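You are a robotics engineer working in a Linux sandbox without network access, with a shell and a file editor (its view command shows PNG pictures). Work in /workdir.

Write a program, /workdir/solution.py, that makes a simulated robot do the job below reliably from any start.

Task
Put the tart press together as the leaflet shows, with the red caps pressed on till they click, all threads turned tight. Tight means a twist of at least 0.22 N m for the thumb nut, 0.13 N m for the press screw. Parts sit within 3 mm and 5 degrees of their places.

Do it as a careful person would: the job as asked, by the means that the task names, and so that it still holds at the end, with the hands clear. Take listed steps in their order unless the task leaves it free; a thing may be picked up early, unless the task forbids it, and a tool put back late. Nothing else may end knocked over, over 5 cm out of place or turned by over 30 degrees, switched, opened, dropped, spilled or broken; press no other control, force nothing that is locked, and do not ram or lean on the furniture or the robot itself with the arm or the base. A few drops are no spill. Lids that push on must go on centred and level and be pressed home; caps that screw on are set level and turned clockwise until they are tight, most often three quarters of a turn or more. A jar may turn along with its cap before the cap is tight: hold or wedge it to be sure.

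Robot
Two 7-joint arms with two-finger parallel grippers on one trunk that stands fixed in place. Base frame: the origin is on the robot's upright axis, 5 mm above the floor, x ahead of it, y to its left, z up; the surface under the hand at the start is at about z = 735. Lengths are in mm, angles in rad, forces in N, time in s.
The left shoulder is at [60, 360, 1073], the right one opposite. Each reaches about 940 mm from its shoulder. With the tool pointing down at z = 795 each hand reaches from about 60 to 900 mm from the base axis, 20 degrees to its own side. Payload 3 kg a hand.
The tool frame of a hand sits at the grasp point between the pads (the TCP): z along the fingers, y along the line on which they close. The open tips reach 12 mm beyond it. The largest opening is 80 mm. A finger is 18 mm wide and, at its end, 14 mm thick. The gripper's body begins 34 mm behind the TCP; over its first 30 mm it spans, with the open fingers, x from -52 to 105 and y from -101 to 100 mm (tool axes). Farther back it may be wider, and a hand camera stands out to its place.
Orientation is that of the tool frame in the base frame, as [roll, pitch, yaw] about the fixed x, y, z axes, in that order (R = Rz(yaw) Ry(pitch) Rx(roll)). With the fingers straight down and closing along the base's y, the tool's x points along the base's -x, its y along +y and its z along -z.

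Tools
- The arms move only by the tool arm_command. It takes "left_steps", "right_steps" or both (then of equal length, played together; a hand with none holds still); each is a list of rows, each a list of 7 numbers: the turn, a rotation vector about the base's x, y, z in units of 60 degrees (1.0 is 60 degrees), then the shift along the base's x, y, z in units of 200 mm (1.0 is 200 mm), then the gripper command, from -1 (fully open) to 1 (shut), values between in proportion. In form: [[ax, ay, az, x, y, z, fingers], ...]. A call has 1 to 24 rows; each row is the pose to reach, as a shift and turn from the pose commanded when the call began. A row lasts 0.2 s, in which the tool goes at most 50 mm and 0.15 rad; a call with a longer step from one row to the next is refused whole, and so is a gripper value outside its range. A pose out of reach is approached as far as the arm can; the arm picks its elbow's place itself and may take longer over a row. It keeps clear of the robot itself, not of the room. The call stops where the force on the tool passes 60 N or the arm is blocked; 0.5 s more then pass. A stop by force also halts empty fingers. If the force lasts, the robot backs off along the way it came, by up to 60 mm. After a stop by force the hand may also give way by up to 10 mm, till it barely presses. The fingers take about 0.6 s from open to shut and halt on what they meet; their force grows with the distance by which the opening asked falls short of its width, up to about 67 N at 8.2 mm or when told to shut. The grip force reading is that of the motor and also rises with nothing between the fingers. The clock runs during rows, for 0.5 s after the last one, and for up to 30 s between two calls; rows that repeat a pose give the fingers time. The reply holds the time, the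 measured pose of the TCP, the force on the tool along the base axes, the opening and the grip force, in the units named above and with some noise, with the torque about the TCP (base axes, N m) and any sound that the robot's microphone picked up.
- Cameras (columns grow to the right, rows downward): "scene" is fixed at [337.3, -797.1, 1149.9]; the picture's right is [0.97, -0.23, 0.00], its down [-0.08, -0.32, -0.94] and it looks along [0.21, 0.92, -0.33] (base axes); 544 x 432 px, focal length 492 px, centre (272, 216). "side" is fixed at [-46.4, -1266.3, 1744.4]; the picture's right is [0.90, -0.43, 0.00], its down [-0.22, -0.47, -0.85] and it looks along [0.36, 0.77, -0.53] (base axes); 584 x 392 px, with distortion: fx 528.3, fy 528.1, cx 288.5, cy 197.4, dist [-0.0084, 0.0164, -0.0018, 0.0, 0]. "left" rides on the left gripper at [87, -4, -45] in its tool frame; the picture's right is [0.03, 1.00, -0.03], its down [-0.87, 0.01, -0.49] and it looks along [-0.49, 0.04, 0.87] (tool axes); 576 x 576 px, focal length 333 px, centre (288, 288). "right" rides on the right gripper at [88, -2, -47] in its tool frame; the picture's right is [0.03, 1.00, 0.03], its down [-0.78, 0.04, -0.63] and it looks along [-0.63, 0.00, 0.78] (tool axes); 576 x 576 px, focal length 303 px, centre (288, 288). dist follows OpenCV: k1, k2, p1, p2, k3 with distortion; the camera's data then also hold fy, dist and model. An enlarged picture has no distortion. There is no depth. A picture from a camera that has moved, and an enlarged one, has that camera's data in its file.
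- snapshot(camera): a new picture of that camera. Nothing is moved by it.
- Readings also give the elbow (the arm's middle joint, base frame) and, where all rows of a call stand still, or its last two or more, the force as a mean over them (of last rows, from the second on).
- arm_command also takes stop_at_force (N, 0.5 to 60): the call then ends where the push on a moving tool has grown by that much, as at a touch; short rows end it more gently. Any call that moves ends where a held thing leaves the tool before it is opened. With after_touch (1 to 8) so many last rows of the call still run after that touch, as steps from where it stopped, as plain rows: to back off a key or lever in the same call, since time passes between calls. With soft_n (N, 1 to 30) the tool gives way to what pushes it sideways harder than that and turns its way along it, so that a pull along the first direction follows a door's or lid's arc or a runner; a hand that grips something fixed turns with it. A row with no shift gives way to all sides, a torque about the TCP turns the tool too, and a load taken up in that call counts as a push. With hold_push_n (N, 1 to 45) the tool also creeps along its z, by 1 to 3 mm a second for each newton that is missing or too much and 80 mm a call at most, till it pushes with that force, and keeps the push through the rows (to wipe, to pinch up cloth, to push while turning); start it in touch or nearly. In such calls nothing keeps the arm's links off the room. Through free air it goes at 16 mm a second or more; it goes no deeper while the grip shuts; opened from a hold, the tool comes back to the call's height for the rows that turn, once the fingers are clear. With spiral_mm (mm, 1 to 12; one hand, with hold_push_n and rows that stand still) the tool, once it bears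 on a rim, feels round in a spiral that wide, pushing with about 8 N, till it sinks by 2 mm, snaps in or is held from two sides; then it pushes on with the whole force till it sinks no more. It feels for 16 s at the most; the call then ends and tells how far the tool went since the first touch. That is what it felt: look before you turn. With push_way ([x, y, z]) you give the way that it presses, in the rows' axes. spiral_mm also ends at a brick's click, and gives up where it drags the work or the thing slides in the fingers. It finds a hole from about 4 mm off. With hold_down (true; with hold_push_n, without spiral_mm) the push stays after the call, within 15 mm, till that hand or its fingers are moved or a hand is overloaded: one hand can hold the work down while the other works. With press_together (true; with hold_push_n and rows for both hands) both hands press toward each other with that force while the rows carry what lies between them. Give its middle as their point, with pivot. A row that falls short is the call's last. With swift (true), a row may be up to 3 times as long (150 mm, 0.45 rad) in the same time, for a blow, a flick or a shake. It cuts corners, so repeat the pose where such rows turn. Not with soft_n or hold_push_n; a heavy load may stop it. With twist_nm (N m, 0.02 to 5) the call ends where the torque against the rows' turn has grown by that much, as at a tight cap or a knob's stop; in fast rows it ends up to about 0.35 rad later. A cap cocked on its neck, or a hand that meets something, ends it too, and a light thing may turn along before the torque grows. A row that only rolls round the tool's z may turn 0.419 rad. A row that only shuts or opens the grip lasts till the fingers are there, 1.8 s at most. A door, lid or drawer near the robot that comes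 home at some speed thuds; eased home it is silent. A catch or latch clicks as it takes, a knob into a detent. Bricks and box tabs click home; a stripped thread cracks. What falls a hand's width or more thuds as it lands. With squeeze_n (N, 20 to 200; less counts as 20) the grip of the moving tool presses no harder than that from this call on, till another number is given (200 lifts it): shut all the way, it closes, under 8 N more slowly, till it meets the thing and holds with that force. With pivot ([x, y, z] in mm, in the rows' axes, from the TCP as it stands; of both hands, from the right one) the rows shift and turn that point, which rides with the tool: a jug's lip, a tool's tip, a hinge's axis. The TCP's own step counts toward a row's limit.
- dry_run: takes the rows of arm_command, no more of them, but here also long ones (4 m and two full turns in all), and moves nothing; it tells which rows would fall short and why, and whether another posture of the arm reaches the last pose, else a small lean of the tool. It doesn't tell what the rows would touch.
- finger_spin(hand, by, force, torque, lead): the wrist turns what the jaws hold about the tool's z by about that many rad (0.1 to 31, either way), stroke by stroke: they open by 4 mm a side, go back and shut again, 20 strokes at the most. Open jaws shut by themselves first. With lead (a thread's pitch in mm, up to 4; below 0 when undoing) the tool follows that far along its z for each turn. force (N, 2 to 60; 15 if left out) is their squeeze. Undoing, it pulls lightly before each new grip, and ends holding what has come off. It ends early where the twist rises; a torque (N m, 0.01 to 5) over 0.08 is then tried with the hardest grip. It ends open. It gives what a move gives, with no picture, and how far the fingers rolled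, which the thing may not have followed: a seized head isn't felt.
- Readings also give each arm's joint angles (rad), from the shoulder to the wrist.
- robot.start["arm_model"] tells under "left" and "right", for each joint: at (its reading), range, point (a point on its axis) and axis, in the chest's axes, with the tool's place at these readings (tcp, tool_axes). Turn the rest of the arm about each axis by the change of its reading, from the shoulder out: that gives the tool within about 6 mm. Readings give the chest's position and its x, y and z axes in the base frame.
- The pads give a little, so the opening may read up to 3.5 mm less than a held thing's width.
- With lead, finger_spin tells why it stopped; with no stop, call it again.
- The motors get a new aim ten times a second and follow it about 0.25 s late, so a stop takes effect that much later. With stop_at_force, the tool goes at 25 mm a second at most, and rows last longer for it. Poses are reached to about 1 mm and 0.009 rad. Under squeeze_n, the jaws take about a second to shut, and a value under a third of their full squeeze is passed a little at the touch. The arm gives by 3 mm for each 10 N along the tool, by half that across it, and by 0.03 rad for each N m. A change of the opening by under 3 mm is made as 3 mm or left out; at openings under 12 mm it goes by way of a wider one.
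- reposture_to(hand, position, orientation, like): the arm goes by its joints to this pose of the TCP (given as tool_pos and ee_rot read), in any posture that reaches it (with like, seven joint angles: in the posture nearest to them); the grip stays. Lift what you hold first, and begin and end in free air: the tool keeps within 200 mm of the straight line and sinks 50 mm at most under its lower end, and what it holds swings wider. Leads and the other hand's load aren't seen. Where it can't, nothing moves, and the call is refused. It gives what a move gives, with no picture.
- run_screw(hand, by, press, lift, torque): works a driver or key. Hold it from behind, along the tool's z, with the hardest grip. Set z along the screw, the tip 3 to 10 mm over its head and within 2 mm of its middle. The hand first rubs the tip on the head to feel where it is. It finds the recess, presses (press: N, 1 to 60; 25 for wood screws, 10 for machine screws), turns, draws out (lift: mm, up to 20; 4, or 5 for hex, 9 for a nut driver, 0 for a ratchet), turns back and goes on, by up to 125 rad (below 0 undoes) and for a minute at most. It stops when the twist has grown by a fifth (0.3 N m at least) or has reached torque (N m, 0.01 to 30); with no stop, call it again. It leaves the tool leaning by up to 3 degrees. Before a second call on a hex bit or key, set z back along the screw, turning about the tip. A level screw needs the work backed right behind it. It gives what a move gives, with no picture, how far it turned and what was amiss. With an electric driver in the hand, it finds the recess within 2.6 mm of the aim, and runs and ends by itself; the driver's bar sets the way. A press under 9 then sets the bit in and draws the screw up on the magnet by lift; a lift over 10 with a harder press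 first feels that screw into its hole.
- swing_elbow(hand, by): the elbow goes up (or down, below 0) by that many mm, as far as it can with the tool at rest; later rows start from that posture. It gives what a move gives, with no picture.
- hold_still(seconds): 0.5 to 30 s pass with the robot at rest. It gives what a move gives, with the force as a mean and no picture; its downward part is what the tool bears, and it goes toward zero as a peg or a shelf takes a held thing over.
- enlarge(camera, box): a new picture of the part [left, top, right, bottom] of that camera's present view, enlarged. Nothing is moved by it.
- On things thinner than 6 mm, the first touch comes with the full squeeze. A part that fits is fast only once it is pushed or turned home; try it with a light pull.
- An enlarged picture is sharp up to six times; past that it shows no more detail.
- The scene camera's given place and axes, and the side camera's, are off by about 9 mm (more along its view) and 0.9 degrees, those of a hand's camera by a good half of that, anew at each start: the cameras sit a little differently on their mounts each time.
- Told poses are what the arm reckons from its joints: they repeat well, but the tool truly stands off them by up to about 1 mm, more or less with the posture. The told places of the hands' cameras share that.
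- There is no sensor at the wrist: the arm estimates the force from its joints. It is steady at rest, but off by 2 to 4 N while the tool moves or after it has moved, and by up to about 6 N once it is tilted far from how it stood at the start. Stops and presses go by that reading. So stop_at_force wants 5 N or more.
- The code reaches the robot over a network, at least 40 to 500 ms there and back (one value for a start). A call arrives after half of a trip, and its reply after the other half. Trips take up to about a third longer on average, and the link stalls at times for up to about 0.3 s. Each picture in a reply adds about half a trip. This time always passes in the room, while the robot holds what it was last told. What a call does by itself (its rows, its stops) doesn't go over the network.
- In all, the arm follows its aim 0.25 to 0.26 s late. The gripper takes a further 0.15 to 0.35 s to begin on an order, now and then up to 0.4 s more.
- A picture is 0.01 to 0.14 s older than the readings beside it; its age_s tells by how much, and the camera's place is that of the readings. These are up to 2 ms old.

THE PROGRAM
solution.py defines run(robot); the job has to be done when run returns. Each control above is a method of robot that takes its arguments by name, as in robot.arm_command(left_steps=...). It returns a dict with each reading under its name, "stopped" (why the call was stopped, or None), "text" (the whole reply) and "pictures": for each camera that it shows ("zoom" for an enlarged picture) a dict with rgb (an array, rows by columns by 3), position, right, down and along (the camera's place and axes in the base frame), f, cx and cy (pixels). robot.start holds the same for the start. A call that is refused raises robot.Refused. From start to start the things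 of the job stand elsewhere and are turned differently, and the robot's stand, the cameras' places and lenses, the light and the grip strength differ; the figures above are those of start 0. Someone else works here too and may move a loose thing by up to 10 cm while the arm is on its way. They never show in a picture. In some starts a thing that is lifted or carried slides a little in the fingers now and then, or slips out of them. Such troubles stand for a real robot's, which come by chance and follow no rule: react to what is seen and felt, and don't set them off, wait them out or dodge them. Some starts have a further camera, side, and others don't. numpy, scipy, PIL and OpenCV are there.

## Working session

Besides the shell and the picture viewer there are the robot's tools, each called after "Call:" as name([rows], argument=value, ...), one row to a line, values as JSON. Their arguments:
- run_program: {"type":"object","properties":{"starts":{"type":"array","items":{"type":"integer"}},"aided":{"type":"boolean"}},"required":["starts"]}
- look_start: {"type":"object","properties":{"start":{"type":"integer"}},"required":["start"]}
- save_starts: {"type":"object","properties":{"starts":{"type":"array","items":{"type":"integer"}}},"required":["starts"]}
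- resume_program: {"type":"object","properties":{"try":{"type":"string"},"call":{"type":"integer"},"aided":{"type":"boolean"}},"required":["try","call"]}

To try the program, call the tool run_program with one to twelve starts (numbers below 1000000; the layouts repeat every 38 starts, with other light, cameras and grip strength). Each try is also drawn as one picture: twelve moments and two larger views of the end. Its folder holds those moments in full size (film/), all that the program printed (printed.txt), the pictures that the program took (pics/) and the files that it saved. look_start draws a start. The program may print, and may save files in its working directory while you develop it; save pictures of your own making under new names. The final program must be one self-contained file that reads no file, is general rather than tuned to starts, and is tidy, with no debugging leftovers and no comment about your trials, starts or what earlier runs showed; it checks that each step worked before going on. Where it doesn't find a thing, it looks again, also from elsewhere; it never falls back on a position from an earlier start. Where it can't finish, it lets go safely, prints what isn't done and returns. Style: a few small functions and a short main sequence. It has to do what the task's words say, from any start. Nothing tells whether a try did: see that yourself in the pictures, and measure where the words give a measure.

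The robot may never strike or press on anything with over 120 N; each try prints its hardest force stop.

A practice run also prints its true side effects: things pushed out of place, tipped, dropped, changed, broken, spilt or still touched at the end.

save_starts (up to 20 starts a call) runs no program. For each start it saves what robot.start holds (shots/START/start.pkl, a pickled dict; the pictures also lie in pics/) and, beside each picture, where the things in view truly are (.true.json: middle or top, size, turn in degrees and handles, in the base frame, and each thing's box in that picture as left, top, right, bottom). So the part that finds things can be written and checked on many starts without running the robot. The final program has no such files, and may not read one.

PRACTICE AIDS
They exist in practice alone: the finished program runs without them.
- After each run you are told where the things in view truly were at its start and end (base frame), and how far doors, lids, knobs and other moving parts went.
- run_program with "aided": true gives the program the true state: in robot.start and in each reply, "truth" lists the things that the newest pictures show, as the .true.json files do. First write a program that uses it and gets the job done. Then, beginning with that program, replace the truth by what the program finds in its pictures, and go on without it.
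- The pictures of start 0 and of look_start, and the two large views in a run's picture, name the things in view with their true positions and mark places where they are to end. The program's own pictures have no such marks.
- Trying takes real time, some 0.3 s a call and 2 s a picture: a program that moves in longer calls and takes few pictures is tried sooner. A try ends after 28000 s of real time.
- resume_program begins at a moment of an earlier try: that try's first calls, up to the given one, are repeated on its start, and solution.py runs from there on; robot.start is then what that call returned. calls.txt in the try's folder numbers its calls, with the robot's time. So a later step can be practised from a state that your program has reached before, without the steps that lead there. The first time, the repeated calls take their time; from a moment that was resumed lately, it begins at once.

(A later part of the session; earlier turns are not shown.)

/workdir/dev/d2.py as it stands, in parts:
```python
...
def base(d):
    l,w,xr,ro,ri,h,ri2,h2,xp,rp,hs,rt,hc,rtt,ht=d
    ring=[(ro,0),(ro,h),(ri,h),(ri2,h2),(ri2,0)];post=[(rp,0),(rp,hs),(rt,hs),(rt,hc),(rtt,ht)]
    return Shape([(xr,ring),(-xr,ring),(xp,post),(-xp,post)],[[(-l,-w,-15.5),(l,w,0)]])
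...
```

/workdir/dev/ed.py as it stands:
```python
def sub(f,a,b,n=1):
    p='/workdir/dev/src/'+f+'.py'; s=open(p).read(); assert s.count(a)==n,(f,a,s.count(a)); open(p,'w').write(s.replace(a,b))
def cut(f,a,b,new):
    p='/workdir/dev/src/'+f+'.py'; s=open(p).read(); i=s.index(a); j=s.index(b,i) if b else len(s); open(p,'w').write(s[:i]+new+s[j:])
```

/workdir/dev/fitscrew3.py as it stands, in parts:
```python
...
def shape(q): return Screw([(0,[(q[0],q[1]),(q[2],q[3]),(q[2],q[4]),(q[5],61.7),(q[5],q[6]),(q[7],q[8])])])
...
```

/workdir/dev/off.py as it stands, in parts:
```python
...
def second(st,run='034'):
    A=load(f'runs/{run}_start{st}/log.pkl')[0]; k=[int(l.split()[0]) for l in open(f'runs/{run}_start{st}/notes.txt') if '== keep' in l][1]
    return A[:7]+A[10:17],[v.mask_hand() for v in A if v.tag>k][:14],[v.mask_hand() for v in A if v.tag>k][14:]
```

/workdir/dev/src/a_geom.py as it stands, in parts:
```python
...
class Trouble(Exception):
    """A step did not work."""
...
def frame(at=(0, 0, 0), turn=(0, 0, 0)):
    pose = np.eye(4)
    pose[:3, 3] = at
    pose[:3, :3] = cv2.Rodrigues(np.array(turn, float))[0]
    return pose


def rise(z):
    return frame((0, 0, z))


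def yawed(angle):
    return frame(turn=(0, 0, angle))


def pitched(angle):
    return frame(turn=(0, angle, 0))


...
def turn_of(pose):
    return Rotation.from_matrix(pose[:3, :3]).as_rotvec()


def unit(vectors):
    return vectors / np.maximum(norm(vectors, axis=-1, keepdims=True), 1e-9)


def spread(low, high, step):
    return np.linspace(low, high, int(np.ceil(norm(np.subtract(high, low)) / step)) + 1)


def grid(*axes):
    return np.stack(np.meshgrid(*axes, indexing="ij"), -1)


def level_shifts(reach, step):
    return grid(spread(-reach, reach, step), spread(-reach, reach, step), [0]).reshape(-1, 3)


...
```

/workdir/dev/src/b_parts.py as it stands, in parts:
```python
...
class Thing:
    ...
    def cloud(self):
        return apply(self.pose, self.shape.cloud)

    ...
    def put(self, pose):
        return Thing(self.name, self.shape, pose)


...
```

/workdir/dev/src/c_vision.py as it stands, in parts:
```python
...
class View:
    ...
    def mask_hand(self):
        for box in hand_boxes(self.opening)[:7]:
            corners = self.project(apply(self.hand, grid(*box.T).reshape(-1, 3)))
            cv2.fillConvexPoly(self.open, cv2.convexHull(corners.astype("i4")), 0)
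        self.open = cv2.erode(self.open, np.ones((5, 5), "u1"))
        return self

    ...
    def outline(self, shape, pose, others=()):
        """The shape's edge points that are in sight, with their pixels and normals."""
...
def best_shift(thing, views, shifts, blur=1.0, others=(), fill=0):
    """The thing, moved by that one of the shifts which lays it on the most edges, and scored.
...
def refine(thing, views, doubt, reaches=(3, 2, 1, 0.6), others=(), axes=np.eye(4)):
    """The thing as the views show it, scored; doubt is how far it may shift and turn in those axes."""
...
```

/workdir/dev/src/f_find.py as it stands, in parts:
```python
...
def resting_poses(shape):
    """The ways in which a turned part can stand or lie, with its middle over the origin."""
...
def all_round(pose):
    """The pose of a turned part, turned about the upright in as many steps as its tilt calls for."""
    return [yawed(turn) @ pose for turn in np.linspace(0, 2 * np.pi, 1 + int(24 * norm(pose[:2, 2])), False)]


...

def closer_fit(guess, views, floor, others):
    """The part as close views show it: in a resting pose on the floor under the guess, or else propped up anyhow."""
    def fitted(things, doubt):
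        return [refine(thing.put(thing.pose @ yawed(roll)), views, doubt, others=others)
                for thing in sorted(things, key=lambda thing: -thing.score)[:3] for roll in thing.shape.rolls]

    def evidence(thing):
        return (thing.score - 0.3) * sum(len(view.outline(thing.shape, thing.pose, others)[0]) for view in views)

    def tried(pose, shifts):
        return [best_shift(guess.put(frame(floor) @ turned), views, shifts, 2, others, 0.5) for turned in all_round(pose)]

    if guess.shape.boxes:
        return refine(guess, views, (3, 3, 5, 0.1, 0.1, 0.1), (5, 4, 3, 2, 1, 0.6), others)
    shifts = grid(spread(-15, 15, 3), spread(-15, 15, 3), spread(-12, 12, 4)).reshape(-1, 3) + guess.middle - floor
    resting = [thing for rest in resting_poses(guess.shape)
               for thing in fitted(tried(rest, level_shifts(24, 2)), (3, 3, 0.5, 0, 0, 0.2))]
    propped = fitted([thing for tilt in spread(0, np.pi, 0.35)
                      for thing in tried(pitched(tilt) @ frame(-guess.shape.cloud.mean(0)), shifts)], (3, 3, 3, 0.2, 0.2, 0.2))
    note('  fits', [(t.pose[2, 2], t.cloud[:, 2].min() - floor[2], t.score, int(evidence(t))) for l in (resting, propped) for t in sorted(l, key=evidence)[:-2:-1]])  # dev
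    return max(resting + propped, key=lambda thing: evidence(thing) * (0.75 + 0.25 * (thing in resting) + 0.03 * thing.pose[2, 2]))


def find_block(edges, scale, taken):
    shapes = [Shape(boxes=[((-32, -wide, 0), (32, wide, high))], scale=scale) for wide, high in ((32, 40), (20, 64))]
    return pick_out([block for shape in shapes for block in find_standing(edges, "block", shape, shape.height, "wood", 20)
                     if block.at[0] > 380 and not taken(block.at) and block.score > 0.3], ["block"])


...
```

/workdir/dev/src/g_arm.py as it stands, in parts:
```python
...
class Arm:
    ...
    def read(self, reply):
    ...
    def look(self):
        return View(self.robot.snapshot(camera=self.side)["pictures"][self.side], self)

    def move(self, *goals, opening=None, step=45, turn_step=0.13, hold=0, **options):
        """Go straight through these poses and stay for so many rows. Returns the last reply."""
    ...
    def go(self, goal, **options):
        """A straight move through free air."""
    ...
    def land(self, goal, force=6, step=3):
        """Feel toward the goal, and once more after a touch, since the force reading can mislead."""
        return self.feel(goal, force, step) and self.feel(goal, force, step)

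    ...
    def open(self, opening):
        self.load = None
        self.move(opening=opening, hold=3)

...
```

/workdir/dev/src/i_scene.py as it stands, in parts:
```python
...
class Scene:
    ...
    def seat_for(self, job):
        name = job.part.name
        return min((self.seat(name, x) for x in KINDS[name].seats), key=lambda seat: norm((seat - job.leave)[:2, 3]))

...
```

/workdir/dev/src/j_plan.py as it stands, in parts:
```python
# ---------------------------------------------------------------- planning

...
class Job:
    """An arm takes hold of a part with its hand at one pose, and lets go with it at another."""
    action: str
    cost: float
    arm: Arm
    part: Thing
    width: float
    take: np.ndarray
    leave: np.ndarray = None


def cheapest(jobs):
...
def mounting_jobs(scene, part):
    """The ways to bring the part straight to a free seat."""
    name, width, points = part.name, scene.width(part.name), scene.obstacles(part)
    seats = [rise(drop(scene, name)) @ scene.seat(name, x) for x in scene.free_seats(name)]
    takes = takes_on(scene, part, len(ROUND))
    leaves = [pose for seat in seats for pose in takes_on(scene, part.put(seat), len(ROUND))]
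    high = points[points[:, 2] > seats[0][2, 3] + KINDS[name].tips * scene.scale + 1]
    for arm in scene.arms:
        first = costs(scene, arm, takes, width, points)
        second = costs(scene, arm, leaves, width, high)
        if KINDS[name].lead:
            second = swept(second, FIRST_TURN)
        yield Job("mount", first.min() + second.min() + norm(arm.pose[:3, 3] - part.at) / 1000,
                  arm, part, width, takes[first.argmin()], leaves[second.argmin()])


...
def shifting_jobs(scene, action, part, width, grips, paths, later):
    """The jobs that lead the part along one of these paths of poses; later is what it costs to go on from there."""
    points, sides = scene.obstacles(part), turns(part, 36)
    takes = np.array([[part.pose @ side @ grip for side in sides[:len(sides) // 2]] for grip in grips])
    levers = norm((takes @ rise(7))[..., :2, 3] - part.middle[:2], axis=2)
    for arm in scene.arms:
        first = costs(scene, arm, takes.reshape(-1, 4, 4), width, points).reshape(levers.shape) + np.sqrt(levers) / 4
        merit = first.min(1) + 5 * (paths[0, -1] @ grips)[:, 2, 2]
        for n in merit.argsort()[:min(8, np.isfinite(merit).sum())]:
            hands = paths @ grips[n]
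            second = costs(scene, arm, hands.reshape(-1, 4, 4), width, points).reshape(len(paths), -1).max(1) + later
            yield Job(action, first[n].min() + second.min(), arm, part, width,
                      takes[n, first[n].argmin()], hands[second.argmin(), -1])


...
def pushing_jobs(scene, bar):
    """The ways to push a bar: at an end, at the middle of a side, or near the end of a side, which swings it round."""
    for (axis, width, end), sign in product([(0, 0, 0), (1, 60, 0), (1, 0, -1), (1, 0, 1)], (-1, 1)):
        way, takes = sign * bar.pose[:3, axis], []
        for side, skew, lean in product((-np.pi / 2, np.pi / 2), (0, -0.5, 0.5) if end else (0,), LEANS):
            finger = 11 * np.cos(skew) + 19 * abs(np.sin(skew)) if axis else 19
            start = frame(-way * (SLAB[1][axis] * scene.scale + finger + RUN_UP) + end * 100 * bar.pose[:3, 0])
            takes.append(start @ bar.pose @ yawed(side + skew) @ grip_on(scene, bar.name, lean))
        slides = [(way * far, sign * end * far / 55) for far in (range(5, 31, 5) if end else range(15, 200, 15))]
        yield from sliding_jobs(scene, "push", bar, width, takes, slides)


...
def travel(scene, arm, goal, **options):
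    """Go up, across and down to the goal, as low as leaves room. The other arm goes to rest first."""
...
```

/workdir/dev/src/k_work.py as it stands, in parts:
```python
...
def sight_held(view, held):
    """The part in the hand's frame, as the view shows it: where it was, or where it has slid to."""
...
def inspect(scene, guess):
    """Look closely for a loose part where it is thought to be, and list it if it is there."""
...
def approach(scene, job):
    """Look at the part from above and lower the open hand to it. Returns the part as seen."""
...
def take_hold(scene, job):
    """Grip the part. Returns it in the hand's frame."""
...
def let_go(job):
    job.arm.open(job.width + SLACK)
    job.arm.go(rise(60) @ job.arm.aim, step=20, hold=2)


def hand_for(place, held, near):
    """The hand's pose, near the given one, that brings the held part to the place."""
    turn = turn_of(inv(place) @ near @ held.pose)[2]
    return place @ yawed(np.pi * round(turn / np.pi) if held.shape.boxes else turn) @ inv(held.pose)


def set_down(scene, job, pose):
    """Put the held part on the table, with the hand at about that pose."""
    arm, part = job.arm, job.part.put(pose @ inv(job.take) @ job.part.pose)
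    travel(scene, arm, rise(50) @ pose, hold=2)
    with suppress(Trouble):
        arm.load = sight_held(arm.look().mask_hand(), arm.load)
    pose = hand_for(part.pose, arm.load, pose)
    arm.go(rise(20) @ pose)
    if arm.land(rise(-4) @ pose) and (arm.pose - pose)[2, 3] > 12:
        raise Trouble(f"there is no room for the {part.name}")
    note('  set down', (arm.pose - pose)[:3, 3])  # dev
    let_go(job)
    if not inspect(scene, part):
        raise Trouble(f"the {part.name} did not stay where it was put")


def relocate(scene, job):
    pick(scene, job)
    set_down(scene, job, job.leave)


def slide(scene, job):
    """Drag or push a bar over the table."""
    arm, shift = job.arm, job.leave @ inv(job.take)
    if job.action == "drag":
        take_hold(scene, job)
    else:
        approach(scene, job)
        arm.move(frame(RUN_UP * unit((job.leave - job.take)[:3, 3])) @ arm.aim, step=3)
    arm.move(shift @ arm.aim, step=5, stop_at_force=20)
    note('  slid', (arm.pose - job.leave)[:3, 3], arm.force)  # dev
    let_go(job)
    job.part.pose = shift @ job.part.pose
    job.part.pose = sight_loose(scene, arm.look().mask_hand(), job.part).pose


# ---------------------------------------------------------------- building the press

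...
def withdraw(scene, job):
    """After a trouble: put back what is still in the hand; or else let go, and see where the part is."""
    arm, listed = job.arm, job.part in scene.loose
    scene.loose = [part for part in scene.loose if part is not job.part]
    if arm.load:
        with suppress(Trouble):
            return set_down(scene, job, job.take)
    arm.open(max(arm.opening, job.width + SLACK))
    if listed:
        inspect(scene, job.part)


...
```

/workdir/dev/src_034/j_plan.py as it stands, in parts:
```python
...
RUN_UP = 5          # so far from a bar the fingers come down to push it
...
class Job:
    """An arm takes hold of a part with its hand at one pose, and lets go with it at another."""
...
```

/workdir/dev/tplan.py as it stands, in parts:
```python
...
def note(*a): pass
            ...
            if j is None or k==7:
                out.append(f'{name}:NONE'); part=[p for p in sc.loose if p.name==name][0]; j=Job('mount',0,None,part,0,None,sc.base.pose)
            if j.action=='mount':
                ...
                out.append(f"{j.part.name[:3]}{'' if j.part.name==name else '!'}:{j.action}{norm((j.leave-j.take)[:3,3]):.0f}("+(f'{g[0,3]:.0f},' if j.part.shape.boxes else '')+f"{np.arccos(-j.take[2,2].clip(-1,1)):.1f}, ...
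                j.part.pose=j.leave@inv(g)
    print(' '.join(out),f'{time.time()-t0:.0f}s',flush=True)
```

```bash
cd /workdir && python3 - <<'E'
exec(open('dev/ed.py').read())
sub('j_plan','(0, -0.5, 0.5) if end','spread(-0.45, 0.45, 0.15) if end')
sub('j_plan','end * 100 * bar.pose','end * 112 * bar.pose')
sub('j_plan','''    leave: np.ndarray = None
''','''    leave: np.ndarray
    place: np.ndarray       # the part's pose at the end
''')
sub('j_plan','''takes[first.argmin()], leaves[second.argmin()])''','''takes[first.argmin()], leaves[second.argmin()],
                  seats[second.argmin() * len(seats) // len(leaves)])''')
sub('j_plan','''            hands = paths @ grips[n]
''','''            hands = paths @ grips[n]
            if action == "push":        # the hand does not swing with the bar
                hands[..., :3, :3] = takes[n, 0, :3, :3]
''')
sub('j_plan','hands[second.argmin(), -1])','hands[second.argmin(), -1], paths[second.argmin(), -1])')
sub('i_scene','norm((seat - job.leave)[:2, 3])','norm(seat - job.place)')
cut('k_work','def slide(','# ------------------------------------------------------------'+'---- building','''def slide(scene, job):
    """Drag or push a bar over the table."""
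    arm = job.arm
    if job.action == "drag":
        take_hold(scene, job)
    else:
        approach(scene, job)
        arm.move(frame(RUN_UP * unit((job.leave - job.take)[:3, 3])) @ arm.aim, step=3)
    arm.move(job.leave @ inv(job.take) @ arm.aim, step=5, stop_at_force=20)
    note('  slid', (arm.pose - job.leave)[:3, 3], arm.force)  # dev
    scene.loose.remove(job.part)
    leave_loose(scene, job, job.place)


''')
cut('k_work','def set_down(','def relocate(','''def leave_loose(scene, job, place):
    let_go(job)
    if not inspect(scene, job.part.put(place)):
        raise Trouble(f"the {job.part.name} is not where it was to be left")


def set_down(scene, job, place, hand):
    """Put the held part down at the place, with the hand at about that pose."""
    arm = job.arm
    travel(scene, arm, rise(50) @ hand, hold=2)
    with suppress(Trouble):
        arm.load = sight_held(arm.look().mask_hand(), arm.load)
    hand = hand_for(place, arm.load, hand)
    arm.go(rise(20) @ hand)
    if arm.land(rise(-4) @ hand) and (arm.pose - hand)[2, 3] > 12:
        raise Trouble(f"there is no room for the {job.part.name}")
    note('  set down', (arm.pose - hand)[:3, 3])  # dev
    leave_loose(scene, job, place)


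''')
sub('k_work','set_down(scene, job, job.leave)','set_down(scene, job, job.place, job.leave)')
sub('k_work','set_down(scene, job, job.take)','set_down(scene, job, job.part.pose, job.take)')
cut('f_find','def closer_fit(','def find_block(','''def likely_poses(guess, floor):
    """Lists of poses near the guess: one for each way of resting on the floor, and one for being propped up."""
    if guess.shape.boxes:
        return ([[frame(floor, (0, 0, turn_of(guess.pose)[2] + turn)) for turn in spread(-0.3, 0.3, 0.025)]],
                [guess.pose @ frame(turn=(roll, tilt, 0)) for roll, tilt in product((-0.3, 0, 0.3), spread(-0.15, 0.15, 0.04))])
    centred = frame(-guess.shape.cloud.mean(0))
    return ([frame(floor) @ all_round(rest) for rest in resting_poses(guess.shape)],
            [frame(guess.middle) @ pose for tilt in spread(0, np.pi, 0.35) for pose in all_round(pitched(tilt) @ centred)])


def closer_fit(guess, views, floor, others):
    """The part as close views show it. It is taken to rest on the floor, unless propped up it fits much better."""
    def fitted(poses, shifts, doubt):
        things = [best_shift(guess.put(pose), views, shifts, 2, others, 0.5) for pose in poses]
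        return [refine(thing.put(thing.pose @ yawed(roll)), views, doubt, others=others)
                for thing in sorted(things, key=lambda thing: -thing.score)[:3] for roll in thing.shape.rolls]

    def evidence(thing):
        count = sum(len(view.outline(thing.shape, thing.pose, others)[0]) for view in views)
        return (thing.score - 0.3) * count * (0.75 + 0.25 * (thing in resting) + 0.03 * thing.pose[2, 2])

    rests, props = likely_poses(guess, floor)
    shifts = grid(spread(-15, 15, 3), spread(-15, 15, 3), spread(-8, 16, 4)).reshape(-1, 3)
    resting = [thing for poses in rests for thing in fitted(poses, level_shifts(24, 2), (3, 3, 0.5, 0, 0, 0.2))]
    return max(resting + fitted(props, shifts, (3, 3, 3, 0.2, 0.2, 0.2)), key=evidence)


''')
s=open('dev/tplan.py').read().replace("Job('mount',0,None,part,0,None,sc.base.pose)","Job('mount',0,None,part,0,None,sc.base.pose,None)").replace("j.part.pose=j.leave@inv(g)","j.part.pose=j.place"); open('dev/tplan.py','w').write(s)
E
export OMP_NUM_THREADS=1; (python3 dev/tplan.py 26 6 > /tmp/o1 2>&1 & python3 dev/tplan.py 23 4 > /tmp/o2 2>&1; wait); cat /tmp/o1 /tmp/o2 | sort -n
```

```text
4: die:move365(0.2,c7) tin:move424(0.2,c7) ram:push15(112,0.2,c16) ram:push180(-146,0.2,c10) bus:move335(0.1,c6) cap:move310(0.2,c8) bri:drag26(-106,0.2,c9) nut:move248(0.2,c6) 160s
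6: die:move335(0.2,c8) ram:push47(112,0.2,c8) scr:move563(0.0,c8) 54s
23: ram:push15(0,0.0,c21) ram:drag19(-115,0.4,c19) ram:push120(144,0.0,c10) cap:move137(0.2,c5) pad:move192(0.2,c6) scr:move441(0.1,c8) 120s
26: ram:push31(112,0.4,c9) cap:move609(0.6,c8) bridge:NONE nut:move246(0.4,c6) scr:move368(0.3,c8) 62s
```

```bash
cd /workdir && wc -l dev/src/* && cat dev/build.sh
```

```text
  189 dev/src/a_geom.py
   85 dev/src/b_parts.py
  151 dev/src/c_vision.py
   55 dev/src/d_search.py
  170 dev/src/f_find.py
  172 dev/src/g_arm.py
   47 dev/src/h_calib.py
  115 dev/src/i_scene.py
  275 dev/src/j_plan.py
  377 dev/src/k_work.py
   69 dev/src/z_dev.py
 1705 total
#!/bin/bash
# dev build (hooks) by default; "final" strips the dev lines
cd /workdir
if [ "$1" = final ]; then cat dev/src/[a-y]*.py | grep -v '# dev$' > solution.py; else cat dev/src/*.py > solution.py; fi
python3 -c "import ast;ast.parse(open('/workdir/solution.py').read())" && wc -l solution.py
```

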